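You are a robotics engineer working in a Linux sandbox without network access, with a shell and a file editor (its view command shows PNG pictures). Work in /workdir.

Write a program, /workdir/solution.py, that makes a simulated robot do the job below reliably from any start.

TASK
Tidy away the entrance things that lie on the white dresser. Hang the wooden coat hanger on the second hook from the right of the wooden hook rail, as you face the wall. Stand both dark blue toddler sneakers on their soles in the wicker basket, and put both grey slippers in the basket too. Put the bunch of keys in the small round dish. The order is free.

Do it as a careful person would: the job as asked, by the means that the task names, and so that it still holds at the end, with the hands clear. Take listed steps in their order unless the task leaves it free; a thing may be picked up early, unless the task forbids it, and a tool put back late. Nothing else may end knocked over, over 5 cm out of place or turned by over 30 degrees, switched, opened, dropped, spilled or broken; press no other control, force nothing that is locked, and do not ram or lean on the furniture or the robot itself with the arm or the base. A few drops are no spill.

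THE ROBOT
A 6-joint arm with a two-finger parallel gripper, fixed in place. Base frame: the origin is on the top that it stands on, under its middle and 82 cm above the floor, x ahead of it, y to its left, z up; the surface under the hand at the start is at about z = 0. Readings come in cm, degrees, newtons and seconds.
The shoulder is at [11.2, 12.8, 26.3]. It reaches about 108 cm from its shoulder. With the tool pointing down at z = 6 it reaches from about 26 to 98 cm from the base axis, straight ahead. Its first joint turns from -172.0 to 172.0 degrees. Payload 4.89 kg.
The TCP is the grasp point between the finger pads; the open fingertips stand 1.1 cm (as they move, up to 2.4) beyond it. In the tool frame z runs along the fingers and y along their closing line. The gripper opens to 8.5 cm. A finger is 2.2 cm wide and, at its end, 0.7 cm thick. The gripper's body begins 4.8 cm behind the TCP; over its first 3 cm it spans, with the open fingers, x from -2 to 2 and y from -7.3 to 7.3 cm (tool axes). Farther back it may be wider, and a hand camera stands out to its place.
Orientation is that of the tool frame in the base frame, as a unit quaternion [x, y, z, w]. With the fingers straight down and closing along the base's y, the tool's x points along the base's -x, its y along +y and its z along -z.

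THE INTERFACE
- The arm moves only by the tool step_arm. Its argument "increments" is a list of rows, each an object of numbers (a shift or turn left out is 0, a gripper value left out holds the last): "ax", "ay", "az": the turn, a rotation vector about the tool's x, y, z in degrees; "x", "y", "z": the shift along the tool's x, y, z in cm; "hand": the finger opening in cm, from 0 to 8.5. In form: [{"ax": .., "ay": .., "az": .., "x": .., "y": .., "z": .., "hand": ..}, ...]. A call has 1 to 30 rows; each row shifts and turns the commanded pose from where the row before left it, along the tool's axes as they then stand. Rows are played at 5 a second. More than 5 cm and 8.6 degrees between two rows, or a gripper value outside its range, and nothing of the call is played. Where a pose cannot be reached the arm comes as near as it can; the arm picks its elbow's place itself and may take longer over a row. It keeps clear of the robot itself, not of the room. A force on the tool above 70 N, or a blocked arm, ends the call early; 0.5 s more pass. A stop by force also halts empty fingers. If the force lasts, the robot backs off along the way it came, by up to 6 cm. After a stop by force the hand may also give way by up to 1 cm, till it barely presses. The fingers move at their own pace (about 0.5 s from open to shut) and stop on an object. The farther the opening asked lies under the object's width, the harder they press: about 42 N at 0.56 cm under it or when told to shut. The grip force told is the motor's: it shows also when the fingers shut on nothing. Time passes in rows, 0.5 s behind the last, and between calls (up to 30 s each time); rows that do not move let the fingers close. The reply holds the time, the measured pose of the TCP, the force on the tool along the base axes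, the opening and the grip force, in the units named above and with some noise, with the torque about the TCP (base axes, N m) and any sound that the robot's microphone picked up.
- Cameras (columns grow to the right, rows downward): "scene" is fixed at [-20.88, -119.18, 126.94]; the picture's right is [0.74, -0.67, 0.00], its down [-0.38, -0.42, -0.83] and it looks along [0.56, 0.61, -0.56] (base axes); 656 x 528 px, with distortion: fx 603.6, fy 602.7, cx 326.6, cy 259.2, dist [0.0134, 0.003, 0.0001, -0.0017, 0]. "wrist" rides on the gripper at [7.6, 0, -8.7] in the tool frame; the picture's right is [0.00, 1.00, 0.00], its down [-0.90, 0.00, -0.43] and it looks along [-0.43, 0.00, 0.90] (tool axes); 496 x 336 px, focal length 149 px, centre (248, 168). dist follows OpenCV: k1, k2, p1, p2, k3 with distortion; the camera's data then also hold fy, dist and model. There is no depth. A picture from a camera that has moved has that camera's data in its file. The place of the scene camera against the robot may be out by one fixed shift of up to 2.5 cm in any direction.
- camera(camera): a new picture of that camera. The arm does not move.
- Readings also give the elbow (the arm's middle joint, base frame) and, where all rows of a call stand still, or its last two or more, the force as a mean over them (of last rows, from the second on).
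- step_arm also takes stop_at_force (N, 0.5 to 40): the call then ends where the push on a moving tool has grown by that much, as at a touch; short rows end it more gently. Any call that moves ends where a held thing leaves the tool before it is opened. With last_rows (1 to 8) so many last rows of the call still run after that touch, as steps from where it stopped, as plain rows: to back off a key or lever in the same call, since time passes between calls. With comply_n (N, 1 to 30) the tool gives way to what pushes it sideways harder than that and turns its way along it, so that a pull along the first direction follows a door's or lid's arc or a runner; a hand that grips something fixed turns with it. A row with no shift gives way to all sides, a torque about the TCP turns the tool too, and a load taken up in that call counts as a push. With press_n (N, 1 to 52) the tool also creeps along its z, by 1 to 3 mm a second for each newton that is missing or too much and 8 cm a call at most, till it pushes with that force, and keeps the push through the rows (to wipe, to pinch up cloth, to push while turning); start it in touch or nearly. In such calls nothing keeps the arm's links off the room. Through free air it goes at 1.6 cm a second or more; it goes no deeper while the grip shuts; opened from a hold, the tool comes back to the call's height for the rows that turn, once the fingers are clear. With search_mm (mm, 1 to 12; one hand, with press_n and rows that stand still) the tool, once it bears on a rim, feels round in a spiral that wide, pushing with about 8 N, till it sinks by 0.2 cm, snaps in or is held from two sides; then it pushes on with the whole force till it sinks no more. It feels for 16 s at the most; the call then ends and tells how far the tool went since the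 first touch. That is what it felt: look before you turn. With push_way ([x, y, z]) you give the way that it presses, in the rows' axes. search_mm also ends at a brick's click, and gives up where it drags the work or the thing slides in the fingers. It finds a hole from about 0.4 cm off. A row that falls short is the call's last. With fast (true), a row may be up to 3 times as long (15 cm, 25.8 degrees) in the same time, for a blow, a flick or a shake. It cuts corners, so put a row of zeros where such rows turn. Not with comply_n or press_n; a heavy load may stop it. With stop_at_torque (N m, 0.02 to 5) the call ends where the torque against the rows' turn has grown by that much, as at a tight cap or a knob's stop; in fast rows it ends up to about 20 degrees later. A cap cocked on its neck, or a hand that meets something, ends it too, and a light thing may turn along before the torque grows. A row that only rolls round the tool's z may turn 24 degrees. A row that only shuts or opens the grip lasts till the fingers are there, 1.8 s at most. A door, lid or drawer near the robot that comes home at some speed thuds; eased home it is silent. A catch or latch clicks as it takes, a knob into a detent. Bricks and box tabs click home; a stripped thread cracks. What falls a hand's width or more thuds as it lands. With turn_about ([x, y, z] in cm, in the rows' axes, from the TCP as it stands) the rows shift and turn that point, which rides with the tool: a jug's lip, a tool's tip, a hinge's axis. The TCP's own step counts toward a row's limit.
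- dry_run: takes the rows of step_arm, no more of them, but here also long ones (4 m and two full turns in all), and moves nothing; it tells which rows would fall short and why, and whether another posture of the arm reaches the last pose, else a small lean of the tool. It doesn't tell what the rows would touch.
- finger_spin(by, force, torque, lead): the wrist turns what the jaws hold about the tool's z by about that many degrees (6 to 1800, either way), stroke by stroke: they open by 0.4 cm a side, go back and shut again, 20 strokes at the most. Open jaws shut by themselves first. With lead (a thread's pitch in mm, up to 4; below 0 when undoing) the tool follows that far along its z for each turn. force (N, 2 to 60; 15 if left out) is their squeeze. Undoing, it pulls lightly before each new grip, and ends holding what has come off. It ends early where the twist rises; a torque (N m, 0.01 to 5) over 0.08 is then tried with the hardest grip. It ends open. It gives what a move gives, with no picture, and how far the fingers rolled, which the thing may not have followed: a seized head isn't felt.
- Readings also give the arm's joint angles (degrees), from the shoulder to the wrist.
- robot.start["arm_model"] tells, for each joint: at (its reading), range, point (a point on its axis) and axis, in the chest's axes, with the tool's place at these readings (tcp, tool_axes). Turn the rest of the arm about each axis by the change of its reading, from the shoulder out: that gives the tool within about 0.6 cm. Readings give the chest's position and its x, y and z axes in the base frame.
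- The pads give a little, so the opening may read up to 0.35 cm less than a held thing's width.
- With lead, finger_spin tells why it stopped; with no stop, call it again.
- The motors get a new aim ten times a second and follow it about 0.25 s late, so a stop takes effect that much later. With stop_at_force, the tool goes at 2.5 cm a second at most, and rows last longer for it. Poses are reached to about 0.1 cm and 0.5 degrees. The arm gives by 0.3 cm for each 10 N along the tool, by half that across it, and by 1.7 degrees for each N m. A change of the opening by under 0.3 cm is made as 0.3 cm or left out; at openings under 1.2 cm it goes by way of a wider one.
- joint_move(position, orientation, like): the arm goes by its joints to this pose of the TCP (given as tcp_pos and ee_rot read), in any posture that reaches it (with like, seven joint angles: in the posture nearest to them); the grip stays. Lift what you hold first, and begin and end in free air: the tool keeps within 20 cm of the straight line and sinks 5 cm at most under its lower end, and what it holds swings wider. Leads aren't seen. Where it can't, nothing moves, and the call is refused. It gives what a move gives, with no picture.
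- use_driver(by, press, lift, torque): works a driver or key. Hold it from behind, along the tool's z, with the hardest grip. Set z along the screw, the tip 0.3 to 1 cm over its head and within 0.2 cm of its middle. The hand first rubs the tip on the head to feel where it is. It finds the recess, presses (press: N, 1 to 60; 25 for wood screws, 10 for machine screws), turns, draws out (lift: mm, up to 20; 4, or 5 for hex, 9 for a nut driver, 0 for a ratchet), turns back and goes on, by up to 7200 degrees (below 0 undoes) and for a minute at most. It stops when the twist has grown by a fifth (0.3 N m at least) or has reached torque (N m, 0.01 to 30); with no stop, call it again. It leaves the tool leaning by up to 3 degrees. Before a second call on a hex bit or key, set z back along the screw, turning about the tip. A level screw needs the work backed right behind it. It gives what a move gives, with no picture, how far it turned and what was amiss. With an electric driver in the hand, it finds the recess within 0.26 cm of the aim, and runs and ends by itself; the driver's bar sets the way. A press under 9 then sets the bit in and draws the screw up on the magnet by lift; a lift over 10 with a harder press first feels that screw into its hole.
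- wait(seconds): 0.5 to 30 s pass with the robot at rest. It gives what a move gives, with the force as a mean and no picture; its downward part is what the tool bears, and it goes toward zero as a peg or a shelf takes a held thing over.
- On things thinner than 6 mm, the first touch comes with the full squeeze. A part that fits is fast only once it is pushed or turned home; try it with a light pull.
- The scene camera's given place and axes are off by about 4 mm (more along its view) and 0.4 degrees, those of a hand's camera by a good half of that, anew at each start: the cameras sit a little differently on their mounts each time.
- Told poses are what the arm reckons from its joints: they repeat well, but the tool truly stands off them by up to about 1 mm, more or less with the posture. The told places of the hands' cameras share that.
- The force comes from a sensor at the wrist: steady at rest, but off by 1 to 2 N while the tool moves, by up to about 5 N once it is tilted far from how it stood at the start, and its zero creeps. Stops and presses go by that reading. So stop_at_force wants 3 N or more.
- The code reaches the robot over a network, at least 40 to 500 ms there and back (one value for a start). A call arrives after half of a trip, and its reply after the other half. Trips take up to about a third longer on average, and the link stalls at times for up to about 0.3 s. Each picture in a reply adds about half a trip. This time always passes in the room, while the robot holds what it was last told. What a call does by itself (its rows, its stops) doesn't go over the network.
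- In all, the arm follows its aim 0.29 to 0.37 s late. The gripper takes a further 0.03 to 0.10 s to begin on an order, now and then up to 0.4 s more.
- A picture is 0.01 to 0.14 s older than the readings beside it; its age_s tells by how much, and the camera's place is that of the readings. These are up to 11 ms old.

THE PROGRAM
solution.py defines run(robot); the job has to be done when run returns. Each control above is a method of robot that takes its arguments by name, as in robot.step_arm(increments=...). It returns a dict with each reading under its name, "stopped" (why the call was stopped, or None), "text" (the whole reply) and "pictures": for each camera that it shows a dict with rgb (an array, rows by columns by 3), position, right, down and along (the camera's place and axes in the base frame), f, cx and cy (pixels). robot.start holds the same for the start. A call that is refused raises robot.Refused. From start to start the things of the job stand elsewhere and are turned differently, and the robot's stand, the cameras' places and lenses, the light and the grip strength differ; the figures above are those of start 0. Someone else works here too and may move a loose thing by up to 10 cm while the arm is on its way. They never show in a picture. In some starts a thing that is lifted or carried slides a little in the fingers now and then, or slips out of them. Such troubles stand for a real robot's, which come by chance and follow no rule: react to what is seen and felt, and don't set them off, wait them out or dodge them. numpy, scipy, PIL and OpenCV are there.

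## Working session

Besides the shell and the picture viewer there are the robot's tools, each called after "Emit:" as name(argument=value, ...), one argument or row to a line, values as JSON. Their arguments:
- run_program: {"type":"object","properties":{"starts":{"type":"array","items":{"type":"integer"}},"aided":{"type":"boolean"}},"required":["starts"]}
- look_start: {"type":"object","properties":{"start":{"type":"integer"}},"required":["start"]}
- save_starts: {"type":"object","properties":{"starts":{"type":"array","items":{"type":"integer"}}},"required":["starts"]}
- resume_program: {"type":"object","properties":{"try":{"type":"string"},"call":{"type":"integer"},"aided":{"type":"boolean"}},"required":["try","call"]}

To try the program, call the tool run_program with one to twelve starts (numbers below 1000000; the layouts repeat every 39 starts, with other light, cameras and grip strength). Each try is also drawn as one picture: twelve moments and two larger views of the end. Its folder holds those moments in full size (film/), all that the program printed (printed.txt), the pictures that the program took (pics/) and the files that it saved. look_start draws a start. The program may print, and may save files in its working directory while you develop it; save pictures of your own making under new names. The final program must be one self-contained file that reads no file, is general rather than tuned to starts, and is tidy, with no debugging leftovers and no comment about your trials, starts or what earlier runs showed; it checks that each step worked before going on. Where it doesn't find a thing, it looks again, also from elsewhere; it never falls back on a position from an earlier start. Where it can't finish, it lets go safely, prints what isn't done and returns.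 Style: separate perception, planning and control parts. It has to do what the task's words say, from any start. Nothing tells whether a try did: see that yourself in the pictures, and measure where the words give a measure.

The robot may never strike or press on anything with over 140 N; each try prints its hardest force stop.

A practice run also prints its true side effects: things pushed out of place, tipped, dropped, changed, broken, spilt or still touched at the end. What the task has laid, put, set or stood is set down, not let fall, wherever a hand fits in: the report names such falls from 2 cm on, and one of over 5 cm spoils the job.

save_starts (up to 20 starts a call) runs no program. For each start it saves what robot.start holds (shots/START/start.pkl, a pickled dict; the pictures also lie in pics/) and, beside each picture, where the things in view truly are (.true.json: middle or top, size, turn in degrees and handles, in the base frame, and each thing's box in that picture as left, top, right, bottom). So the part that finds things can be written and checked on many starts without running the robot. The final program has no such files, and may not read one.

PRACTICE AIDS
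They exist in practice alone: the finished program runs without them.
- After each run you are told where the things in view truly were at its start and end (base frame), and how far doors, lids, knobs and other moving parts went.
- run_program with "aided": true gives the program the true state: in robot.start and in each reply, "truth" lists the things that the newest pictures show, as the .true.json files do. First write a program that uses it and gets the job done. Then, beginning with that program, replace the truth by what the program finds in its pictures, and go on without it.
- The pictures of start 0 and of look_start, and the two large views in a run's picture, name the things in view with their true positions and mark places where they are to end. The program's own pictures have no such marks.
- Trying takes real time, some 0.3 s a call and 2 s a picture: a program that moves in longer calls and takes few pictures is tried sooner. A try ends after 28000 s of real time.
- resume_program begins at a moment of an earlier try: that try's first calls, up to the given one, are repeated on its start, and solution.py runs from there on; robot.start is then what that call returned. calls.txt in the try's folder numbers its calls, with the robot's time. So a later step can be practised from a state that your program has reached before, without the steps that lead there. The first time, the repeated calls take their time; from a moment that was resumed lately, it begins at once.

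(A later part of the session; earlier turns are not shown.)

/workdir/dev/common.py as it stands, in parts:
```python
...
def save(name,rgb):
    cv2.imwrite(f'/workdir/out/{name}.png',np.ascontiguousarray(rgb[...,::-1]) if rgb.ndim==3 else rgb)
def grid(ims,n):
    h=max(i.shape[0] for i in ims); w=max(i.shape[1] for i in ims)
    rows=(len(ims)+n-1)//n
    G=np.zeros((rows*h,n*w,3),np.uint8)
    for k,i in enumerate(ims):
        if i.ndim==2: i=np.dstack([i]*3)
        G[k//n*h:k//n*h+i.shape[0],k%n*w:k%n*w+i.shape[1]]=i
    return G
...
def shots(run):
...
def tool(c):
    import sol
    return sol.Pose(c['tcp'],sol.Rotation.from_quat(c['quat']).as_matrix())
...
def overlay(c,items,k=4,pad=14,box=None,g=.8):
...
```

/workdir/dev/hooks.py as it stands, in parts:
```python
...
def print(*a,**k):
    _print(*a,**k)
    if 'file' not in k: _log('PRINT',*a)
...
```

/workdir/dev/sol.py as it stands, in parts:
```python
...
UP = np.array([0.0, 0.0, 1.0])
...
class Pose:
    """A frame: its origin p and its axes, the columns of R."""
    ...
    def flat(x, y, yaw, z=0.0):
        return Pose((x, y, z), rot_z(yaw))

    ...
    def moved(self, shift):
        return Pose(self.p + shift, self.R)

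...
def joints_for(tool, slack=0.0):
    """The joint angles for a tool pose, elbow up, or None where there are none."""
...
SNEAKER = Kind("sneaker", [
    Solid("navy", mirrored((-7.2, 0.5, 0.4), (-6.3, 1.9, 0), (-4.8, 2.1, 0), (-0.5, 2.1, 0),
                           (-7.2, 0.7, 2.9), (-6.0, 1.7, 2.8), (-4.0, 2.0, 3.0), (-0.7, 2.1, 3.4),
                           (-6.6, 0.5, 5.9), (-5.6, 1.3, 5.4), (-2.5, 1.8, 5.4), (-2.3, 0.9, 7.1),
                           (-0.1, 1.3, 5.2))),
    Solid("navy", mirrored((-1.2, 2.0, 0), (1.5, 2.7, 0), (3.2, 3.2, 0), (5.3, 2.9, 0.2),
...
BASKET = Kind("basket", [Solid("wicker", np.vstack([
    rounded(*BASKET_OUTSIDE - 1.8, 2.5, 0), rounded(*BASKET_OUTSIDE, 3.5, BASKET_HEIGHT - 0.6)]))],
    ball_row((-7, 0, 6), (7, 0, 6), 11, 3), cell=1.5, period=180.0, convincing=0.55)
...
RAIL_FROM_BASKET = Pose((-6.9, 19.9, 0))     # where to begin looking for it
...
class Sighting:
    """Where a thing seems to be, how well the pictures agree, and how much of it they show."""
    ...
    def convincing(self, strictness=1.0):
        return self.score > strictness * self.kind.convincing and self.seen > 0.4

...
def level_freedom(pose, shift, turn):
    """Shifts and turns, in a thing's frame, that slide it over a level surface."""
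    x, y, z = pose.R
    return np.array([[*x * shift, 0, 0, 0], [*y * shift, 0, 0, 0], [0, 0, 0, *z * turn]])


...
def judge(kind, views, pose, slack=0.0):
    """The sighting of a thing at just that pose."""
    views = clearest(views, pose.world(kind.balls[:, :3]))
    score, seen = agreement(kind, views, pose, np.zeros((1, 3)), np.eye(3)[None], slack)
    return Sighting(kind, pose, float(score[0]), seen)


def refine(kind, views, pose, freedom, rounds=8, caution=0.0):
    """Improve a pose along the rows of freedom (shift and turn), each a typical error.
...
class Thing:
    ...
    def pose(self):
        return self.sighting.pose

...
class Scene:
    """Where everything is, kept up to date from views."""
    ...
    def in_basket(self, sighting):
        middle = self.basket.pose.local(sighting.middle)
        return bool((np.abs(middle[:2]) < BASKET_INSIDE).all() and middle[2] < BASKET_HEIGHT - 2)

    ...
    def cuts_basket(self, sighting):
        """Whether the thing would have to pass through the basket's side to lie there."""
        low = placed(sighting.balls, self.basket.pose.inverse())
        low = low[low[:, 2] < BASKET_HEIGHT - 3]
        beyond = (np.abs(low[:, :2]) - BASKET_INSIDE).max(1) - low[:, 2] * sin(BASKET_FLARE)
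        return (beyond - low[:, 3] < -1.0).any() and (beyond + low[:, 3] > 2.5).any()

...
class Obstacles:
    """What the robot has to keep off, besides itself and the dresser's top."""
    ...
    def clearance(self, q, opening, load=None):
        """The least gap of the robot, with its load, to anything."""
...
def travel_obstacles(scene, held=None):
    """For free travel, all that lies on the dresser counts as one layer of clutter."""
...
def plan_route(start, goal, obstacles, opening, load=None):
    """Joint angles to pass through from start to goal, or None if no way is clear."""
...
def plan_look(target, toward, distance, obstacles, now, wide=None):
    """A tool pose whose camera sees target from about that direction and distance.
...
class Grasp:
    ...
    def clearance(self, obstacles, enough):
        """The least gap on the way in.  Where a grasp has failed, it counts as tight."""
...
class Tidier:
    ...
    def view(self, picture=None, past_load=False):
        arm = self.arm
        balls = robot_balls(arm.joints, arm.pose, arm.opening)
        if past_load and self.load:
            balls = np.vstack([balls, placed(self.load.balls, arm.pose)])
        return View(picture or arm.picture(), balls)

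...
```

```bash
cd /workdir/dev; grep -n "BASKET_\|CLUTTER_HEIGHT\|convincing" src/20_things.py src/30_perception.py | head -40; cat > t70.py <<'EOF'
from common import *
import sol
from sol import *
S=shots('040_start2')
W={c['call']:c for c in S if c['cam']=='wrist'}
print(list(W))
first=[view(W[k]) for k in list(W) if 9<=k<=20][-6:]
P=Pose.flat(76.4,-31.6,-20)
vs=[view(W[k]) for k in (100,102,104)]
s=refine(SNEAKER,vs,P,level_freedom(P,.6,3))
print(s.score,s.seen,s.convincing(.9),SNEAKER.convincing,'bg',judge(SNEAKER,first,s.pose).score)
sc=Scene(); sc.basket.sighting=Sighting(BASKET,Pose.flat(58.3,-44.9,-179),1,1)
print('cuts',sc.cuts_basket(s),'in',sc.in_basket(s))
save('a',grid([overlay(W[k],[(SNEAKER,s.pose,(0,255,0))],k=420,pad=50) for k in (102,104)]+[overlay(W[k],[(SNEAKER,s.pose,(0,255,0))],k=420,pad=50) for k in [k for k in W if 9<=k<=20][-6:]],4))
EOF
python t70.py
```

```text
src/20_things.py:37:    convincing: float = 0.45                 # the score from which on a sighting counts
src/20_things.py:138:    return Kind("keys", [around, ring, *blades, *heads], balls, cell=0.4, convincing=0.38)
src/20_things.py:167:    (Pose(), HANGER_OVERTURNED), convincing=0.35)
src/20_things.py:178:BASKET_FLOOR, BASKET_HEIGHT, BASKET_FLARE = 0.8, 13.0, 5.0
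src/20_things.py:179:BASKET_INSIDE = np.array([15.1, 9.6])        # half the size of its floor
src/20_things.py:180:BASKET_OUTSIDE = np.array([18.0, 12.0])      # half the size over its rim
src/20_things.py:182:    rounded(*BASKET_OUTSIDE - 1.8, 2.5, 0), rounded(*BASKET_OUTSIDE, 3.5, BASKET_HEIGHT - 0.6)]))],
src/20_things.py:183:    ball_row((-7, 0, 6), (7, 0, 6), 11, 3), cell=1.5, period=180.0, convincing=0.55)
src/20_things.py:185:CLUTTER_HEIGHT = 8.0                         # nothing else on the dresser is higher
src/20_things.py:199:    ball_row((-30, -3, 65), (30, -3, 65), 5, 9), convincing=0.38)
src/30_perception.py:256:    def convincing(self, strictness=1.0):
src/30_perception.py:257:        return self.score > strictness * self.kind.convincing and self.seen > 0.4
src/30_perception.py:436:    return now.convincing(0.8) and now.middle[2] - left.middle[2] > 0.5 * rise
src/30_perception.py:444:    return found if found.convincing() and abs(x) < 2 and -7.5 < y and abs(z - 64) < 2 else None
src/30_perception.py:512:    cell, heights = 1.6, np.arange(0.8, CLUTTER_HEIGHT - 1, 1.6)
[0, 2, 4, 6, 8, 10, 12, 14, 16, 18, 20, 22, 24, 26, 29, 31, 37, 40, 42, 44, 46, 49, 51, 57, 60, 63, 65, 67, 70, 72, 79, 81, 83, 85, 87, 89, 91, 94, 98, 100, 102, 104, 106, 108, 110, 112, 114, 116, 118, 120, 122, 124, 126, 128, 132, 134, 136, 138, 141, 143, 145, 147, 161, 163, 166, 168, 170, 180, 181, 182, 183, 184, 185, 186, 187, 188, 189, 190, 191, 192, 193, 194, 195, 196, 197, 199, 200, 201, 202, 203, 204, 205, 206, 207, 208, 209, 210, 211, 213, 214, 215, 216, 217, 218, 219, 220, 221, 222, 223, 224, 225, 226, 227, 229, 230, 231, 232, 233, 234, 235, 236, 237, 238, 239, 240, 242, 243, 244, 245, 246, 247, 248, 249, 250, 251, 252, 253, 254, 256, 257, 258, 259, 260, 261, 262, 263, 264, 265, 266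, 267, 268, 270, 271, 272, 273, 274, 275, 276, 277, 278, 279, 280, 281, 282, 283, 284, 286, 287, 288, 289, 290, 291, 292, 293, 294, 295, 296, 297, 299, 300, 301, 302, 303, 304, 305, 306, 307, 308, 309, 310, 311, 313, 314, 315, 316, 317, 318, 319, 320, 321, 322, 323, 324, 325, 327, 328, 329, 330, 331, 332, 333, 334, 335, 336, 337, 338, 339, 340, 341, 343, 344, 345, 346, 347, 348, 349, 350, 351, 352, 353, 354, 356, 357, 358, 359, 360, 361, 362, 363, 364, 365, 366, 367, 368, 370, 371, 372, 373, 374, 375, 376, 377, 378, 379, 380, 381, 382, 384, 385]
0.39844198095154815 0.9999999999891005 False 0.45 bg 1.614711433062066e-05
cuts False in False
```

View /workdir/out/a.png

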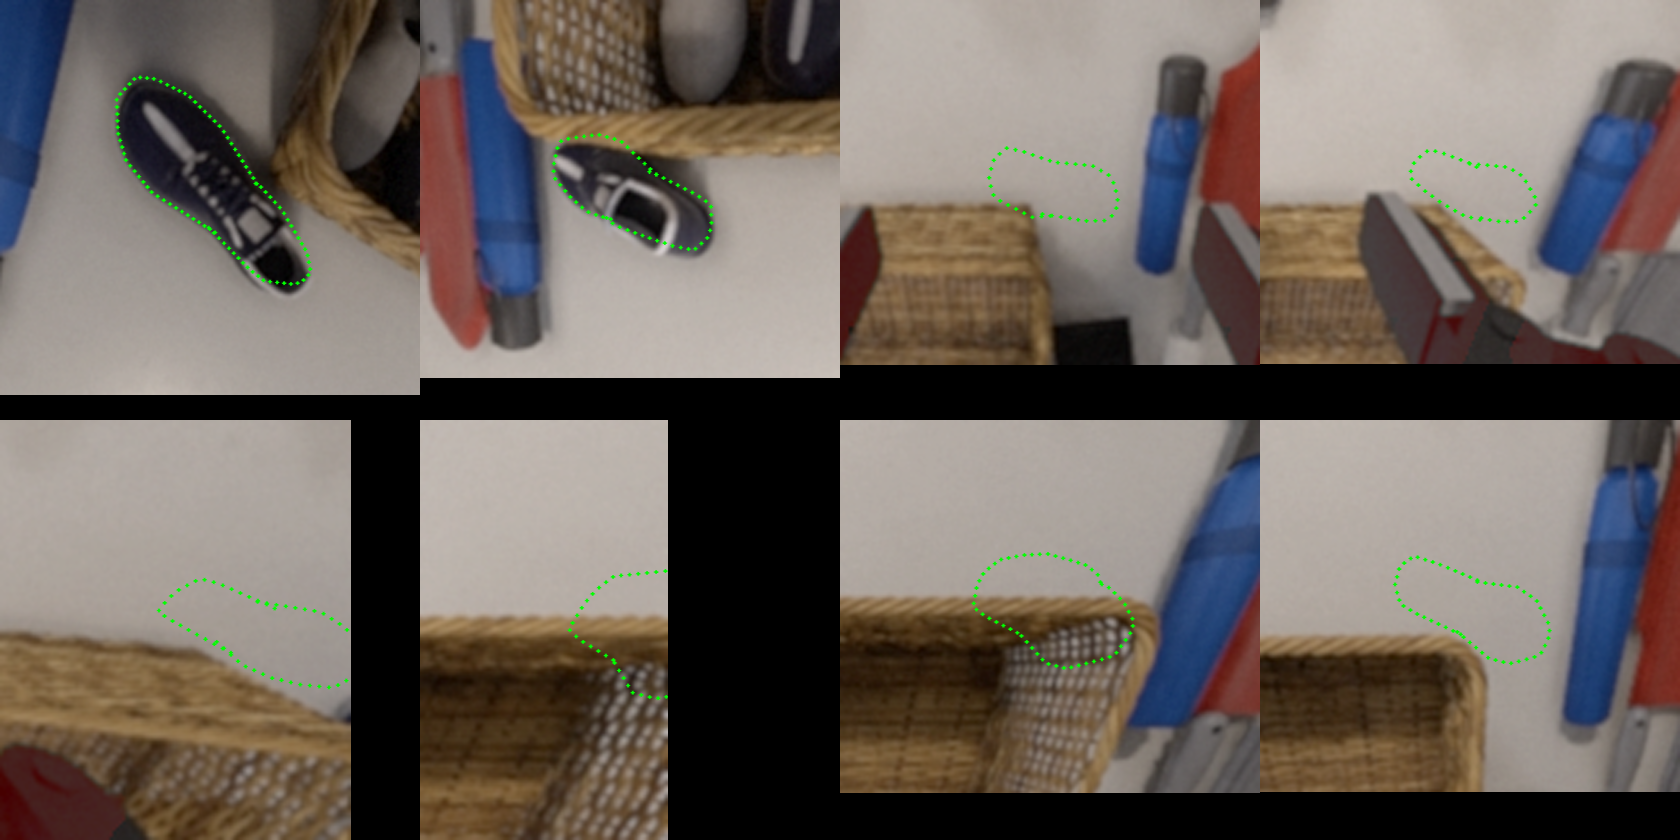

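```bash
cd /workdir/dev; cat > t71.py <<'EOF'
import glob,re,numpy as np,collections
F=collections.defaultdict(list); T=collections.defaultdict(list)
for f in sorted(glob.glob('/workdir/runs/0[234]*/log.txt')):
    run=f.split('/')[-2]
    if int(run[:3])<24: continue
    for l in open(f):
        m=re.match(r'\[(\d+)\] search (\w+) ([-\d.]+) seen ([\d.]+) at \[(.*?)\].*err \[(.*?)\]',l)
        if m and m.group(2) in('sneaker','slipper','keys','hanger') and float(m.group(4))>.4:
            e=np.linalg.norm(np.array(m.group(6).split(),float)[:2]); p=np.array(m.group(5).split(),float)
            if p[2]<.3 or p[2]>1:
                (F if e>5 else T)[m.group(2)].append((float(m.group(3)),run+'@'+m.group(1),p.round().tolist(),l.split()[-1][14:44]))
for k in F:
    print(k,len(F[k]),len(T[k]))
    seen=set()
    for x in sorted(F[k],reverse=True):
        if x[1].split('@')[0] in seen: continue
        seen.add(x[1].split('@')[0]); print('   ',x)
        if len(seen)>6: break
EOF
python t71.py; cat > t72.py <<'EOF'
from common import *
import sol
from sol import *
S=shots('040_start2')
W={c['call']:c for c in S if c['cam']=='wrist'}
sc=Scene(); sc.basket.sighting=Sighting(BASKET,Pose.flat(58.3,-44.9,-179),1,1); sc.wall=sc.basket.pose@RAIL_FROM_BASKET
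O=travel_obstacles(sc); t=tool(W[180]); q=joints_for(t); print(t.p,q)
for r in range(0,25,2):
    qq=joints_for(t.moved(r*UP)); print(r,None if qq is None else (qq.round(),round(O.clearance(qq,8.5),1),round(Obstacles().clearance(qq,8.5),1)))
p=plan_look(np.array([37.5,-4.3,0]),-UP,20,O,q); print(p.p,joints_for(p),plan_route(q,joints_for(p),O,8.5))
EOF
python t72.py
```

```text
hanger 172 318
    (0.52, '035_start3@198', [66.0, -13.0, 2.0], 'follow<reach_for<pick')
    (0.5, '032_start12@223', [69.0, -17.0, 1.0], 'follow<reach_for<pick')
    (0.5, '031_start18@176', [71.0, 44.0, 0.0], 'follow<reach_for<pick')
    (0.49, '030_start135@34', [70.0, 39.0, 0.0], 'follow<reach_for<pick')
    (0.48, '035_start30@147', [68.0, 37.0, 1.0], 'follow<reach_for<pick')
    (0.48, '032_start30@341', [50.0, 47.0, 1.0], 'follow<reach_for<pick')
    (0.48, '032_start25@229', [78.0, -25.0, 0.0], 'follow<reach_for<pick')
slipper 1 590
    (0.38, '027_start40@65', [68.0, 0.0, 3.0], 'follow<reach_for<pick')
sneaker 6 607
    (0.55, '040_start32@118', [15.0, -6.0, 3.0], 'follow<find<check_shoe')
    (0.48, '040_start2@116', [-10.0, -18.0, 6.0], 'take_stock<survey<find')
    (0.43, '031_start19@76', [18.0, 33.0, 0.0], 'follow<reach_for<pick')
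    (0.42, '027_start46@107', [61.0, 43.0, 3.0], 'follow<check_shoe<inspect')
    (0.41, '027_start45@97', [47.0, 35.0, 0.0], 'follow<check_shoe<inspect')
keys 59 331
    (0.34, '040_start2@271', [25.0, -18.0, 0.0], 'follow<find<check_keys')
    (0.33, '029_start134@422', [118.0, 25.0, 0.0], 'follow<reach_for<pick_keys')
    (0.3, '038_start33@29', [96.0, -63.0, 0.0], 'follow<reach_for<pick_keys')
[ 25.11 -27.74   3.87] [-78.70775407  18.82072297 150.97773876 170.49007895  90.2173738
 150.47293495]
0 (array([-79.,  19., 151., 170.,  90., 150.]), -5.3, 4.7)
2 (array([-79.,  13., 151., 165.,  90., 150.]), -3.3, 4.7)
4 (array([-79.,   8., 150., 159.,  90., 150.]), -1.3, 4.7)
6 (array([-79.,   3., 149., 153.,  90., 150.]), 0.7, 4.7)
8 (array([-79.,  -1., 148., 148.,  90., 150.]), 2.7, 4.7)
10 (array([-79.,  -5., 147., 142.,  90., 150.]), 4.7, 4.7)
12 (array([-79.,  -9., 145., 137.,  90., 150.]), 4.7, 4.7)
14 (array([-79., -12., 143., 132.,  90., 150.]), 4.7, 4.7)
16 (array([-79., -15., 141., 127.,  90., 150.]), 4.7, 4.7)
18 (array([-79., -17., 139., 123.,  90., 150.]), 4.7, 4.7)
20 (array([-79., -19., 137., 119.,  90., 150.]), 4.7, 4.7)
22 (array([-79., -21., 135., 115.,  90., 150.]), 4.7, 4.7)
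24 (array([-79., -22., 133., 111.,  90., 150.]), 4.7, 4.7)
[31.97768548 -4.3        12.44805376] [-34.18490432  -9.72863224 150.7308084  132.70338208  95.59907953
 146.22161685] None
```

```bash
cd /workdir/runs; awk '/sneaker slipped/{f=1} f{print} /plan_hanger_grasp/{if(f)exit}' 040_start32/log.txt | grep -v "slipper\|basket" | cut -c1-220 | head -70
```

```text
[68] PRINT Trouble: the sneaker slipped out of the fingers.
[74] refine sneaker 0.59 seen 1.0 at [35.9  1.7  0. ] yaw 135 tilt 0 | err [ 0.1  0.3 -0. ] 5 ttilt 0 (0.0s) best_sighting<follow<find<check_shoe
[74] search sneaker 0.59 seen 1.0 at [35.9  1.7  0. ] yaw 134 tilt 0 | err [ 0.1  0.3 -0. ] 4 ttilt 0; 0.59@23,-19; 0.52@9,9 (0.8s) best_sighting<follow<find<check_shoe
[74] refine sneaker 0.63 seen 1.0 at [36.   1.7  0.1] yaw 134 tilt 2 | err [0.1 0.2 0.1] 4 ttilt 0 (0.1s) follow<find<check_shoe<inspect
[74] plan_shoe_grasp [36.2 -0.1  4.1] q [-42  14 156 159  74   0] tilt 20 open 7.8 slide None (0.6s) reach_for<pick<stow_shoe<work_on
[76] refine sneaker 0.60 seen 1.0 at [35.6  1.7  0. ] yaw 134 tilt 0 | err [-0.2  0.3 -0. ] 4 ttilt 0 (0.0s) best_sighting<follow<reach_for<pick
[76] search sneaker 0.60 seen 1.0 at [35.6  1.7  0. ] yaw 134 tilt 0 | err [-0.2  0.3 -0. ] 4 ttilt 0 (0.7s) best_sighting<follow<reach_for<pick
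[76] search sneaker 0.46 seen 0.3 at [63.2 -1.   3.8] yaw 159 tilt 96 | err [28.7  1.  -0.2] 29 ttilt 0; 0.40@63,-20 (0.5s) best_sighting<follow<reach_for<pick
[76] refine sneaker 0.61 seen 1.0 at [35.5  1.6  0. ] yaw 133 tilt 4 | err [-0.1  0.3  0. ] 3 ttilt 0 (0.1s) follow<reach_for<pick<stow_shoe
[78] refine sneaker 0.59 seen 1.0 at [35.5  1.7  0. ] yaw 133 tilt 0 | err [-0.3  0.3 -0. ] 3 ttilt 0 (0.0s) confirm<reach_for<pick<stow_shoe
[80] refine sneaker 0.54 seen 1.0 at [35.5  1.7  0. ] yaw 134 tilt 0 | err [-0.3  0.3 -0. ] 4 ttilt 0 (0.0s) confirm<pick<stow_shoe<work_on
[83] see_held_shoe sneaker 0.61 seen 0.9 at [34.8  1.5 15.2] yaw 137 tilt 18 | err [ 0.5 -0.1 -0.4] 7 ttilt 5 (0.6s) see_load<pick<stow_shoe<work_on
[85] see_held_shoe sneaker 0.62 seen 0.9 at [34.8  1.5 17.1] yaw 138 tilt 19 | err [ 0.6 -0.1 -0.4] 8 ttilt 5 (0.6s) see_load<pick<stow_shoe<work_on
[87] see_held_shoe sneaker 0.53 seen 1.0 at [57.3  3.5 14.1] yaw 41 tilt 13 | err [ 0.2 -0.9 -2.3] 3 ttilt 18 (0.7s) see_load<stow_shoe<work_on<tidy
[94] refine sneaker 0.57 seen 1.0 at [57.6  5.  -1. ] yaw 44 tilt 2 | err [ 0.2  0.3 -1.8] 3 ttilt 0 (0.0s) best_sighting<follow<check_shoe<inspect
[94] search sneaker 0.52 seen 1.0 at [57.7  4.9  0. ] yaw 44 tilt 0 | err [ 0.2  0.2 -0.8] 3 ttilt 0 (0.5s) best_sighting<follow<check_shoe<inspect
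[94] search sneaker 0.49 seen 1.0 at [57.8  4.8  0.8] yaw 43 tilt 0 | err [ 0.3  0.1 -0. ] 2 ttilt 0 (0.7s) best_sighting<follow<check_shoe<inspect
[94] refine sneaker 0.58 seen 1.0 at [57.6  5.  -1. ] yaw 44 tilt 4 | err [ 0.3  0.5 -1.8] 3 ttilt 0 (0.0s) follow<check_shoe<inspect<work_on
[94] plan_shoe_grasp [ 26.2 -18.6   4. ] q [ -58   17  153  163  105 -155] tilt 16 open 7.8 slide None (0.1s) reach_for<pick<stow_shoe<work_on
[97] refine sneaker 0.51 seen 1.0 at [ 24.9 -20.7   0. ] yaw -81 tilt 0 | err [-0.2 -0.5 -0. ] -4 ttilt 0 (0.0s) best_sighting<follow<reach_for<pick
[97] search sneaker 0.50 seen 1.0 at [ 24.9 -20.7   0. ] yaw -81 tilt 0 | err [-0.2 -0.5 -0. ] -4 ttilt 0 (0.2s) best_sighting<follow<reach_for<pick
[99] refine sneaker 0.50 seen 1.0 at [ 25.1 -20.3   0. ] yaw -78 tilt 0 | err [-0.  -0.1 -0. ] -1 ttilt 0 (0.0s) confirm<reach_for<pick<stow_shoe
[101] refine sneaker 0.49 seen 1.0 at [ 25.1 -20.6   0. ] yaw -81 tilt 0 | err [-0.  -0.4 -0. ] -4 ttilt 0 (0.1s) confirm<pick<stow_shoe<work_on
[103] STOP stopped in row 7: the held thing left the tool; the commanded pose is now the measured one straight<move<withdraw<lift [ 25.9 -18.9  14.9] [-0.8  0.5 -0.1] [ -59  -10    0  148  132  105 -160]
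[103] PRINT Trouble: the sneaker slipped out of the fingers.
[108] refine sneaker 0.57 seen 1.0 at [57.5  5.1 -1. ] yaw 44 tilt 2 | err [ 0.2  0.4 -1.8] 3 ttilt 0 (0.0s) best_sighting<follow<check_shoe<inspect
[108] search sneaker 0.53 seen 1.0 at [57.6  5.   0. ] yaw 44 tilt 0 | err [ 0.1  0.3 -0.8] 3 ttilt 0 (0.3s) best_sighting<follow<check_shoe<inspect
[108] search sneaker 0.47 seen 1.0 at [57.5  4.8  0.8] yaw 44 tilt 0 | err [-0.   0.1 -0. ] 3 ttilt 0 (0.5s) best_sighting<follow<check_shoe<inspect
[108] refine sneaker 0.57 seen 1.0 at [57.5  5.1 -1. ] yaw 44 tilt 2 | err [ 0.2  0.4 -1.8] 3 ttilt 0 (0.0s) follow<check_shoe<inspect<work_on
[110] refine sneaker 0.56 seen 1.0 at [ 25.3 -20.4   0. ] yaw -87 tilt 0 | err [ 0.4 -0.3 -0. ] -3 ttilt 0 (0.0s) best_sighting<follow<find<check_shoe
[110] search sneaker 0.56 seen 1.0 at [ 25.3 -20.4   0. ] yaw -87 tilt 0 | err [ 0.4 -0.3 -0. ] -3 ttilt 0; 0.44@12,-0 (0.5s) best_sighting<follow<find<check_shoe
[110] refine sneaker 0.58 seen 1.0 at [ 25.4 -20.4  -0.1] yaw -86 tilt 5 | err [ 0.2 -0.4 -0.1] -2 ttilt 0 (0.0s) follow<find<check_shoe<inspect
[110] plan_shoe_grasp [ 26.3 -18.9   4. ] q [ -59   17  152  161  104 -151] tilt 16 open 7.8 slide None (0.1s) reach_for<pick<stow_shoe<work_on
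[113] refine sneaker 0.51 seen 1.0 at [ 24.9 -20.6   0. ] yaw -86 tilt 0 | err [ 0.  -0.5 -0. ] -2 ttilt 0 (0.0s) best_sighting<follow<reach_for<pick
[113] search sneaker 0.51 seen 0.9 at [  8.3 -14.2   6.2] yaw -84 tilt 165 | err [-16.7   6.9  -0.9] 0 ttilt 0; 0.51@25,-21 (0.6s) best_sighting<follow<reach_for<pick
[113] refine sneaker 0.51 seen 0.9 at [  8.5 -14.2   6.2] yaw -85 tilt 166 | err [-16.7   6.8  -0.9] -1 ttilt 0 (0.0s) follow<reach_for<pick<stow_shoe
[113] plan_shoe_grasp None (0.4s) reach_for<pick<stow_shoe<work_on
[113] PRINT Trouble: no way to take the sneaker.
[116] refine sneaker 0.55 seen 1.0 at [57.5  5.1 -1. ] yaw 44 tilt 2 | err [ 0.1  0.4 -1.8] 3 ttilt 0 (0.0s) best_sighting<follow<check_shoe<inspect
[116] search sneaker 0.53 seen 1.0 at [57.4  5.   0. ] yaw 44 tilt 0 | err [-0.1  0.3 -0.8] 3 ttilt 0 (0.4s) best_sighting<follow<check_shoe<inspect
[116] search sneaker 0.49 seen 1.0 at [57.4  4.6  0.8] yaw 46 tilt 0 | err [-0.1 -0.1 -0. ] 5 ttilt 0 (0.6s) best_sighting<follow<check_shoe<inspect
[116] refine sneaker 0.58 seen 1.0 at [57.5  5.1 -0.9] yaw 44 tilt 3 | err [ 0.2  0.4 -1.7] 3 ttilt 0 (0.0s) follow<check_shoe<inspect<work_on
[118] refine sneaker 0.25 seen 1.0 at [ 10.6 -12.7   6.2] yaw -86 tilt 165 | err [-14.4   8.3  -0.9] -2 ttilt 0 (0.0s) best_sighting<follow<find<check_shoe
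[118] search sneaker 0.55 seen 0.7 at [15.2 -5.5  3. ] yaw 91 tilt 96 | err [-13.3  14.6  -1. ] 175 ttilt 0; 0.54@25,-20; 0.47@-21,-15 (0.8s) best_sighting<follow<find<check_shoe
[118] refine sneaker 0.53 seen 0.7 at [15.3 -5.5  3. ] yaw 91 tilt 92 | err [-13.2  14.6  -0.8] 175 ttilt 0 (0.1s) follow<find<check_shoe<inspect
[118] plan_shoe_grasp None (0.2s) reach_for<pick<stow_shoe<work_on
[118] PRINT Trouble: no way to take the sneaker.
[121] refine sneaker 0.57 seen 1.0 at [57.5  5.1 -1. ] yaw 44 tilt 2 | err [ 0.1  0.4 -1.8] 3 ttilt 0 (0.0s) best_sighting<follow<check_shoe<inspect
[121] search sneaker 0.55 seen 1.0 at [57.5  5.   0. ] yaw 45 tilt 0 | err [ 0.   0.3 -0.8] 4 ttilt 0 (0.4s) best_sighting<follow<check_shoe<inspect
[121] search sneaker 0.52 seen 1.0 at [57.6  4.9  0.8] yaw 44 tilt 0 | err [ 0.1  0.2 -0. ] 3 ttilt 0 (0.7s) best_sighting<follow<check_shoe<inspect
[121] refine sneaker 0.58 seen 1.0 at [57.5  5.  -1. ] yaw 44 tilt 2 | err [ 0.1  0.5 -1.8] 3 ttilt 0 (0.0s) follow<check_shoe<inspect<work_on
[123] refine sneaker 0.30 seen 1.0 at [12.9 -4.8  3. ] yaw 91 tilt 96 | err [-15.6  15.2  -1. ] 175 ttilt 0 (0.0s) best_sighting<follow<find<check_shoe
[123] search sneaker 0.52 seen 1.0 at [ 25.3 -20.    0. ] yaw -92 tilt 0 | err [0.4 0.1 0. ] -8 ttilt 0; 0.37@13,2 (0.8s) best_sighting<follow<find<check_shoe
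[123] refine sneaker 0.54 seen 1.0 at [ 25.3 -20.    0. ] yaw -91 tilt 3 | err [0.3 0.2 0. ] -7 ttilt 0 (0.0s) follow<find<check_shoe<inspect
[123] plan_hanger_grasp [ 94.1 -24.9   2.5] q [-25  75  31 110  87  51] tilt 5 open 6.3 slide None (0.1s) reach_for<pick<hang_hanger<work_on
```

```bash
cd /workdir/runs; cat 040_*/off.txt | python -c "
import sys,collections,numpy as np
G=collections.defaultdict(list)
for l in sys.stdin:
    a=l.split(); G['<'.join(a[4].split('<')[:3])].append(list(map(float,a[1:4])))
for k,v in sorted(G.items()):
    v=np.array(v); print('%-50s n%4d'%(k,len(v)),np.median(v,0).round(2),v.max(0).round(2))"; sed -n 248,400p ../dev/src/30_perception.py
```

```text
along<travel<find_basket                           n  16 [0.06 0.18 0.55] [0.15 0.32 1.5 ]
along<travel<look                                  n 201 [0.12 0.3  1.  ] [0.88 0.72 7.7 ]
along<travel<reach_for                             n  76 [0.17 0.28 0.8 ] [0.77 0.73 2.8 ]
along<travel<stow_shoe                             n  34 [0.13 0.32 1.2 ] [0.35 0.76 2.5 ]
along<travel<thread_hanger                         n  33 [0.2 0.4 2.3] [0.36 0.65 7.4 ]
fingers<pick<hang_hanger                           n   9 [0.16 0.26 4.3 ] [0.44 0.69 6.6 ]
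fingers<pick<stow_shoe                             n  34 [0.24 0.34 4.6 ] [ 0.43  0.74 12.4 ]
fingers<pinch_flat<pick_keys                       n   8 [0.08 0.18 1.  ] [0.13 0.51 1.3 ]
fingers<release<let_go                             n  46 [0.04 0.11 1.1 ] [0.25 0.77 6.1 ]
pinch_flat<pick_keys<put_keys_in_dish              n  33 [0.07 0.16 1.  ] [0.15 0.51 3.7 ]
release<let_go<hang_hanger                         n   8 [0.06 0.52 4.65] [0.15 0.77 5.8 ]
straight<move<pick                                 n  53 [0.15 0.3  1.2 ] [0.3  0.85 2.2 ]
straight<move<pick_keys                            n  12 [0.32 0.4  1.25] [0.86 0.85 2.9 ]
straight<move<reach_for                            n  56 [0.16 0.28 0.9 ] [0.77 0.73 2.7 ]
straight<move<set_down                             n  39 [0.13 0.32 1.1 ] [0.3  0.76 6.2 ]
straight<move<shake_off                            n  16 [0.05 0.11 1.  ] [0.12 0.5  2.3 ]
straight<move<slide_keys                           n   8 [0.24 0.24 5.55] [0.29 0.5  6.6 ]
straight<move<stow_shoe                            n  31 [0.11 0.33 1.  ] [0.29 0.76 2.8 ]
straight<move<thread_hanger                        n  53 [0.2  0.25 4.3 ] [0.39 0.59 6.9 ]
straight<move<withdraw                             n 128 [0.11 0.24 1.2 ] [0.33 0.84 6.7 ]
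through<carry_keys<put_keys_in_dish                n  15 [0.09 0.31 1.  ] [0.2  0.44 3.1 ]
    def floor(self):
        """The height of its lowest point."""
        return float(self.pose.world(self.kind.corners)[:, 2].min())

    @property
    def middle(self):
        return self.balls[:, :3].mean(0)

    def convincing(self, strictness=1.0):
        return self.score > strictness * self.kind.convincing and self.seen > 0.4

    def overlaps(self, other):
        return ball_gap(self.balls, other.balls) < -1.0


ANY_WAY = np.diag([0.6, 0.6, 0.6, 4, 4, 3])  # shifts and turns of a thing that rests on no surface


def level_freedom(pose, shift, turn):
    """Shifts and turns, in a thing's frame, that slide it over a level surface."""
    x, y, z = pose.R
    return np.array([[*x * shift, 0, 0, 0], [*y * shift, 0, 0, 0], [0, 0, 0, *z * turn]])


def settling_freedom(pose):
    """How a thing may shift and tip as it is let go."""
    return np.vstack([level_freedom(pose, 0.6, 4), [*pose.R[2] * 0.3, 0, 0, 0],
                      [0, 0, 0, 10, 0, 0], [0, 0, 0, 0, 4, 0]])


def clearest(views, points, count=3):
    """The few views that show the points from nearest and most fully."""
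    def worth(view):
        free = view.sample("any", view.project(points)[None])[2] * (view.depth(points) > 2)
        return free.mean() ** 2 / np.linalg.norm(points.mean(0) - view.frame.p) ** 2

    return sorted(views, key=worth, reverse=True)[:count]


def judge(kind, views, pose, slack=0.0):
    """The sighting of a thing at just that pose."""
    views = clearest(views, pose.world(kind.balls[:, :3]))
    score, seen = agreement(kind, views, pose, np.zeros((1, 3)), np.eye(3)[None], slack)
    return Sighting(kind, pose, float(score[0]), seen)


def refine(kind, views, pose, freedom, rounds=8, caution=0.0):
    """Improve a pose along the rows of freedom (shift and turn), each a typical error.

    With caution, each such error that it departs by has to gain that much score.
    """
    views = clearest(views, pose.world(kind.balls[:, :3]))
    random = np.random.default_rng(0)
    count = 40 * len(freedom)
    spread, departure = np.eye(len(freedom)), np.zeros(len(freedom))
    for _ in range(rounds):
        draws = random.standard_normal((count, len(freedom))) @ spread
        draws[0] = 0
        steps = draws @ freedom
        turns = Rotation.from_rotvec(steps[:, 3:], degrees=True).as_matrix()
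        slack = 0.6 * np.linalg.norm(steps[:, :3].std(0))
        scores, _ = agreement(kind, views, pose, steps[:, :3], turns, slack)
        scores -= caution * np.hypot(0.5, departure + draws).sum(1)
        elite = draws[np.argsort(-scores)[:count // 8]]
        departure += elite.mean(0)
        step = elite.mean(0) @ freedom
        pose = pose @ Pose(step[:3], Rotation.from_rotvec(step[3:], degrees=True).as_matrix())
        spread = np.linalg.cholesky(0.75 * np.cov(elite.T) + 0.22 * spread.T @ spread).T
    return judge(kind, views, pose)


def seen_from_above(views, colour, points, steepness=4, doubt=0.02):
    """The mean of how well the views suit a colour at a table of points.

    Steep views count most, and doubt counts as a view that says no.
    """
    total, count = 0.0, doubt
    for view in views:
        suits, _, free = view.sample(colour, view.project(points))
        weight = free * np.maximum(unit(view.frame.p - points)[..., 2], 0) ** steepness
        weight = weight * (view.depth(points) > 2)
        total, count = total + suits * weight, count + weight
    return (total / count).astype(np.float32)


def footprints(kind, pose, cell):
    """Per colour of a thing: a piece of it, its height, and the mask from above."""
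    shapes = [(piece, pose.world(piece.corners if isinstance(piece, Solid) else piece.points))
              for piece in kind.pieces
              if piece.facing is None or (pose.R @ piece.facing)[2] > 0.5]
    half = int(max(np.abs(points[:, :2]).max() for _, points in shapes) / cell) + 4
    masks, looks = {}, {}
    for piece, points in shapes:
        mask = np.zeros((2 * half + 1,) * 2, np.uint8)
        cells = np.round(16 * (points[:, :2] / cell + half)).astype(np.int32)
        if isinstance(piece, Solid):
            cv2.fillConvexPoly(mask, cv2.convexHull(cells), 1, shift=4)
        else:
            cv2.polylines(mask, [cells], False, 1, shift=4)
        masks = {colour: other & ~mask for colour, other in masks.items()} | {
            piece.colour: masks.get(piece.colour, 0) | mask}
        looks[piece.colour] = piece, points[:, 2].mean()
    return [(*looks[colour], mask) for colour, mask in masks.items() if mask.any()]


def proposals(kind, views, area, rest, cell, count):
    """Rough poses at which a thing, resting in one way, may lie on the floor of an area."""
    grid = area.floor(cell)
    yaws = np.arange(0, kind.period, 12)
    layers, scores = {}, []
    for yaw in yaws:
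        score = 0
        for piece, height, mask in footprints(kind, Pose(R=rot_z(yaw)) @ rest, cell):
            if piece.colour not in layers:
                layers[piece.colour] = seen_from_above(views, piece.colour, grid + height * UP)
            ring = ndimage.binary_dilation(mask, iterations=3) & (mask == 0)
            kernel = piece.weight * (mask / mask.sum() - piece.outlined * ring / ring.sum())
            score = score + cv2.filter2D(layers[piece.colour], -1, kernel.astype(np.float32),
                                         borderType=cv2.BORDER_REPLICATE)
        scores.append(score)
    scores = np.array(scores)
    peaks = np.argwhere((scores == ndimage.maximum_filter(scores, (7, 5, 5), mode="wrap"))
                        & (scores > 0.05))
    peaks = peaks[np.argsort(-scores[tuple(peaks.T)])][:count]
    return [Pose(grid[row, column], area.frame.R @ rot_z(yaws[turn])) @ rest
            for turn, row, column in peaks]


def distinct(sightings, taken=()):
    """The sightings that run neither into a better one nor into what is taken."""
    kept = []
    for sighting in sorted(sightings, key=lambda s: -s.score):
        if not any(sighting.overlaps(other) for other in [*kept, *taken]):
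            kept.append(sighting)
    return kept


def search(kind, views, area, rests=(Pose(),), count=8):
    """Sightings of a kind of thing on the floor of an area, the best first."""
    rough = [refine(kind, views, pose, level_freedom(pose, 1.3 * kind.cell, 8), rounds=3)
             for rest in rests for pose in proposals(kind, views, area, rest, kind.cell, count)]
    rough.sort(key=lambda sighting: -sighting.score)
    return distinct([refine(kind, views, s.pose, level_freedom(s.pose, 0.6 * kind.cell, 4), 5)
                     for s in rough[:count // 2 + len(rests)]])


def around(point, reach, height=0.0):
    """The square area about a point."""
    return Box(Pose((point[0], point[1], 0)), (-reach, -reach, height), (reach, reach, height))


def best(sightings):
    return max(sightings, key=lambda sighting: sighting.score)
```

```bash
cd /workdir/runs; for f in 040_*/off.txt; do echo $f; awk '{printf "%s:%s/%s ", $1,$2,$3} END{print ""}' $f | fold -w 4000 | python -c "
import sys
a=sys.stdin.read().split(); v=[float(x.split(':')[1].split('/')[0]) for x in a]
if max(v)>.5: print(' '.join(a))"; done; grep STOP 040_start32/log.txt | cut -c1-140
```

```text
040_start17/off.txt
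040_start2/off.txt
1:0.04/0.20 3:0.02/0.32 5:0.11/0.06 7:0.12/0.17 9:0.24/0.18 11:0.12/0.33 13:0.13/0.27 15:0.09/0.40 17:0.14/0.36 19:0.18/0.16 21:0.20/0.18 23:0.20/0.23 25:0.26/0.30 27:0.35/0.15 28:0.17/0.11 30:0.22/0.29 32:0.20/0.29 33:0.18/0.29 35:0.02/0.23 36:0.05/0.16 38:0.11/0.18 39:0.10/0.54 41:0.19/0.36 43:0.14/0.17 45:0.08/0.25 47:0.17/0.51 48:0.09/0.44 50:0.08/0.37 52:0.08/0.34 53:0.14/0.34 55:0.01/0.11 56:0.02/0.11 58:0.04/0.30 59:0.09/0.30 61:0.16/0.39 62:0.23/0.29 64:0.21/0.30 66:0.25/0.41 68:0.31/0.48 69:0.30/0.00 71:0.08/0.46 73:0.07/0.46 74:0.03/0.46 76:0.02/0.16 77:0.05/0.27 78:0.11/0.30 80:0.20/0.31 82:0.15/0.22 84:0.12/0.17 86:0.16/0.35 88:0.18/0.26 90:0.13/0.36 92:0.15/0.34 93:0.11/0.11 97:0.07/0.00 99:0.09/0.16 101:0.05/0.24 103:0.02/0.24 105:0.02/0.30 107:0.05/0.28 109:0.06/0.28 111:0.08/0.30 113:0.02/0.23 115:0.07/0.30 117:0.08/0.23 119:0.11/0.30 121:0.05/0.08 123:0.08/0.23 125:0.05/0.30 127:0.12/0.30 130:0.06/0.26 131:0.07/0.23 133:0.06/0.26 135:0.03/0.23 137:0.02/0.26 139:0.11/0.26 140:0.01/0.16 142:0.01/0.16 144:0.11/0.22 146:0.07/0.33 148:0.09/0.27 149:0.16/0.27 150:0.11/0.35 151:0.13/0.27 152:0.12/0.27 153:0.14/0.39 155:0.07/0.51 156:0.06/0.51 157:0.03/0.71 158:0.06/0.60 159:0.12/0.60 160:0.17/0.63 162:0.65/0.42 164:0.51/0.63 165:0.43/0.37 167:0.53/0.47 169:0.52/0.85 172:0.06/0.15 173:0.04/0.19 174:0.03/0.19 175:0.05/0.19 176:0.05/0.19 178:0.02/0.11
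040_start20/off.txt
040_start224/off.txt
1:0.04/0.12 3:0.10/0.20 5:0.03/0.24 7:0.08/0.22 9:0.08/0.11 11:0.15/0.11 13:0.12/0.29 15:0.09/0.08 17:0.11/0.09 19:0.14/0.15 21:0.10/0.30 23:0.16/0.43 25:0.21/0.41 27:0.34/0.28 28:0.20/0.15 30:0.16/0.34 32:0.18/0.23 33:0.14/0.12 35:0.01/0.00 36:0.05/0.11 38:0.09/0.23 39:0.10/0.15 41:0.11/0.27 43:0.03/0.27 45:0.09/0.26 47:0.20/0.23 48:0.07/0.36 50:0.07/0.08 52:0.11/0.26 53:0.10/0.26 55:0.02/0.16 56:0.05/0.00 58:0.09/0.27 59:0.06/0.37 61:0.09/0.19 63:0.14/0.54 65:0.14/0.41 67:0.17/0.40 68:0.11/0.26 70:0.06/0.53 72:0.10/0.45 73:0.05/0.49 75:0.11/0.00 76:0.13/0.16 77:0.05/0.28 79:0.13/0.27 81:0.19/0.23 83:0.16/0.17 85:0.19/0.24 86:0.12/0.00 88:0.16/0.20 90:0.10/0.17 91:0.20/0.12 93:0.00/0.00 94:0.09/0.27 95:0.11/0.48 97:0.19/0.11 99:0.22/0.14 101:0.12/0.20 103:0.19/0.17 105:0.44/0.69 106:0.18/0.44 108:0.19/0.44 110:0.14/0.48 111:0.13/0.65 112:0.29/0.30 114:0.36/0.51 116:0.39/0.24 117:0.34/0.45 118:0.32/0.45 119:0.32/0.45 120:0.29/0.59 121:0.35/0.10 122:0.33/0.36 124:0.04/0.54 125:0.04/0.54 126:0.12/0.00 127:0.10/0.55 128:0.12/0.61 129:0.05/0.36 131:0.34/0.57 133:0.39/0.56 134:0.43/0.22 136:0.45/0.41 138:0.52/0.19 141:0.24/0.00 142:0.29/0.25 143:0.14/0.29 144:0.17/0.23 146:0.17/0.16 147:0.17/0.27 149:0.11/0.29 151:0.06/0.33 154:0.04/0.16 155:0.02/0.11 156:0.01/0.11 157:0.07/0.16 158:0.07/0.16 159:0.05/0.00 160:0.06/0.16 162:0.07/0.38 163:0.05/0.36 164:0.08/0.36 165:0.11/0.36 166:0.09/0.35 168:0.08/0.38 170:0.17/0.34 172:0.16/0.15 174:0.13/0.11 176:0.17/0.11 178:0.12/0.11
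040_start25/off.txt
1:0.07/0.17 3:0.10/0.22 5:0.17/0.23 7:0.16/0.31 9:0.13/0.22 11:0.17/0.19 13:0.15/0.24 15:0.16/0.39 17:0.17/0.12 19:0.12/0.16 21:0.26/0.17 23:0.24/0.15 25:0.26/0.53 27:0.26/0.13 28:0.25/0.16 30:0.24/0.14 32:0.19/0.39 33:0.30/0.39 35:0.13/0.00 36:0.12/0.00 38:0.14/0.21 39:0.10/0.44 41:0.19/0.51 43:0.20/0.52 45:0.19/0.42 47:0.38/0.24 48:0.14/0.47 50:0.18/0.47 52:0.15/0.52 53:0.28/0.52 55:0.01/0.00 56:0.07/0.11 58:0.10/0.17 59:0.16/0.39 61:0.07/0.32 63:0.08/0.26 65:0.06/0.20 67:0.05/0.37 68:0.02/0.11 70:0.10/0.63 72:0.13/0.48 73:0.14/0.46 75:0.05/0.16 76:0.06/0.24 77:0.17/0.44 79:0.22/0.51 81:0.21/0.35 83:0.27/0.34 85:0.39/0.59 86:0.24/0.36 88:0.13/0.76 90:0.12/0.76 91:0.10/0.76 93:0.01/0.57 94:0.10/0.52 95:0.25/0.50 97:0.17/0.52 99:0.14/0.31 101:0.22/0.44 103:0.23/0.35 105:0.21/0.33 106:0.28/0.16 107:0.23/0.55 108:0.20/0.55 110:0.19/0.36 112:0.21/0.41 113:0.29/0.61 114:0.25/0.45 116:0.34/0.60 118:0.36/0.36 119:0.32/0.38 120:0.32/0.38 121:0.35/0.38 122:0.35/0.38 123:0.32/0.43 124:0.31/0.19 126:0.04/0.77 127:0.05/0.77 128:0.12/0.58 129:0.12/0.59 130:0.09/0.75 131:0.24/0.49 133:0.44/0.53 135:0.52/0.40 136:0.53/0.45 138:0.60/0.62 140:0.61/0.76 143:0.23/0.11 144:0.23/0.23 145:0.11/0.51 146:0.09/0.09 148:0.13/0.17 150:0.12/0.16 152:0.06/0.25 155:0.09/0.00 156:0.07/0.00 157:0.07/0.16 158:0.10/0.48 159:0.10/0.48 160:0.03/0.00 161:0.06/0.33 163:0.20/0.27 164:0.26/0.32 165:0.12/0.32 166:0.20/0.21 167:0.13/0.41 169:0.12/0.34 171:0.13/0.35 173:0.07/0.25 175:0.11/0.25 177:0.12/0.25 179:0.06/0.25
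040_start30/off.txt
1:0.06/0.20 3:0.04/0.12 5:0.10/0.12 7:0.10/0.44 9:0.11/0.23 11:0.17/0.34 13:0.14/0.32 15:0.11/0.11 17:0.08/0.44 19:0.08/0.36 21:0.15/0.43 23:0.13/0.43 25:0.17/0.47 27:0.32/0.41 28:0.17/0.11 30:0.20/0.12 32:0.11/0.19 33:0.10/0.19 35:0.01/0.00 36:0.03/0.00 38:0.04/0.16 39:0.12/0.14 41:0.08/0.19 43:0.06/0.44 45:0.09/0.37 47:0.17/0.26 48:0.03/0.25 50:0.13/0.18 52:0.12/0.24 53:0.14/0.24 55:0.03/0.50 56:0.10/0.50 58:0.12/0.43 59:0.10/0.44 61:0.20/0.34 63:0.16/0.40 65:0.13/0.54 67:0.19/0.57 68:0.12/0.11 70:0.13/0.27 72:0.05/0.18 73:0.10/0.18 75:0.01/0.00 76:0.08/0.18 77:0.13/0.50 79:0.10/0.28 81:0.19/0.25 83:0.12/0.41 85:0.35/0.63 86:0.22/0.17 88:0.21/0.17 90:0.25/0.28 92:0.21/0.30 94:0.13/0.33 96:0.18/0.37 97:0.15/0.37 99:0.08/0.08 100:0.09/0.16 101:0.20/0.41 103:0.25/0.26 105:0.09/0.17 107:0.19/0.17 109:0.20/0.16 110:0.30/0.16 112:0.21/0.28 114:0.20/0.58 115:0.22/0.50 116:0.26/0.34 118:0.29/0.34 119:0.28/0.27 121:0.33/0.43 122:0.32/0.44 124:0.32/0.45 125:0.28/0.41 127:0.34/0.20 128:0.30/0.56 129:0.34/0.56 130:0.27/0.56 131:0.31/0.56 132:0.29/0.37 134:0.15/0.71 135:0.16/0.71 136:0.22/0.84 137:0.16/0.72 138:0.25/0.78 139:0.26/0.72 141:0.88/0.58 143:0.77/0.48 145:0.77/0.73 147:0.86/0.75 150:0.09/0.00 151:0.06/0.00 152:0.06/0.00 153:0.11/0.11 154:0.05/0.11 155:0.13/0.00 156:0.09/0.17 158:0.11/0.19 159:0.15/0.08 160:0.15/0.08 161:0.10/0.19 162:0.05/0.15 164:0.08/0.15 166:0.28/0.32 168:0.27/0.11 170:0.26/0.11 172:0.25/0.11 174:0.25/0.11
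040_start32/off.txt
1:0.03/0.17 3:0.07/0.19 5:0.05/0.26 7:0.06/0.40 9:0.09/0.28 11:0.13/0.34 13:0.19/0.34 15:0.18/0.28 17:0.11/0.25 19:0.06/0.25 21:0.05/0.26 23:0.12/0.26 25:0.13/0.34 27:0.30/0.29 28:0.12/0.26 30:0.08/0.25 32:0.08/0.13 33:0.17/0.17 35:0.05/0.00 36:0.04/0.00 38:0.13/0.20 39:0.16/0.19 41:0.25/0.12 43:0.23/0.21 45:0.25/0.19 47:0.43/0.30 48:0.24/0.11 50:0.24/0.18 52:0.24/0.14 53:0.23/0.14 55:0.00/0.00 56:0.04/0.18 58:0.03/0.27 59:0.09/0.31 61:0.11/0.15 63:0.11/0.44 65:0.08/0.45 67:0.26/0.41 69:0.03/0.19 71:0.04/0.36 73:0.02/0.26 75:0.08/0.21 77:0.11/0.14 79:0.03/0.28 81:0.22/0.52 82:0.11/0.25 84:0.10/0.25 86:0.09/0.32 88:0.09/0.21 89:0.16/0.21 90:0.25/0.18 91:0.25/0.18 92:0.25/0.18 93:0.28/0.41 95:0.30/0.19 96:0.18/0.24 98:0.21/0.15 100:0.20/0.23 102:0.21/0.35 104:0.05/0.19 106:0.05/0.20 107:0.05/0.26 109:0.11/0.11 111:0.08/0.23 112:0.08/0.30 115:0.08/0.15 117:0.12/0.29 120:0.07/0.15 122:0.08/0.09 124:0.09/0.20 126:0.12/0.12 128:0.06/0.16 130:0.08/0.28 131:0.09/0.11 133:0.11/0.17 135:0.07/0.16 137:0.09/0.25 138:0.08/0.25 139:0.09/0.25 140:0.13/0.25 141:0.11/0.25 142:0.08/0.29 144:0.07/0.48 145:0.07/0.64 146:0.08/0.66 147:0.14/0.72 148:0.13/0.48 149:0.18/0.57 151:0.50/0.65 153:0.57/0.45 155:0.59/0.45 157:0.54/0.48 160:0.15/0.00 161:0.11/0.51 162:0.10/0.51 163:0.11/0.51 164:0.08/0.51 165:0.03/0.00 166:0.10/0.31 167:0.02/0.28 169:0.15/0.35 170:0.10/0.30 171:0.07/0.30 172:0.10/0.30 173:0.08/0.52 175:0.15/0.60 177:0.32/0.69 179:0.26/0.52 181:0.19/0.54 183:0.15/0.67 184:0.22/0.30 186:0.23/0.34 188:0.26/0.85 190:0.42/0.74 191:0.20/0.76 193:0.35/0.48 195:0.35/0.44 197:0.29/0.47 198:0.23/0.47 200:0.00/0.00 201:0.07/0.27 202:0.04/0.11 204:0.11/0.33 206:0.07/0.39 208:0.09/0.30 210:0.11/0.30 212:0.12/0.30 214:0.13/0.30
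040_start7/off.txt
[34] STOP stopped in row 17: the force on the tool changed by as much as was asked; the commanded po straight<move<set_down<stow_shoe [68.  
[54] STOP stopped in row 17: the force on the tool changed by as much as was asked; the commanded po straight<move<set_down<stow_shoe [52.8 
[68] STOP stopped in row 8: the held thing left the tool; the commanded pose is now the measured one straight<move<withdraw<lift [35.8  0.1 
[103] STOP stopped in row 7: the held thing left the tool; the commanded pose is now the measured one straight<move<withdraw<lift [ 25.9 -18
[143] STOP stopped in row 11: the force on the tool changed by as much as was asked; the commanded po straight<move<thread_hanger<hang_hange
[159] STOP stopped in row 6: the force on the tool changed by as much as was asked; the commanded pos straight<pinch_flat<pick_keys<put_keys
[199] STOP stopped in row 16: the force on the tool changed by as much as was asked; the commanded po straight<move<set_down<stow_shoe [60.6
```

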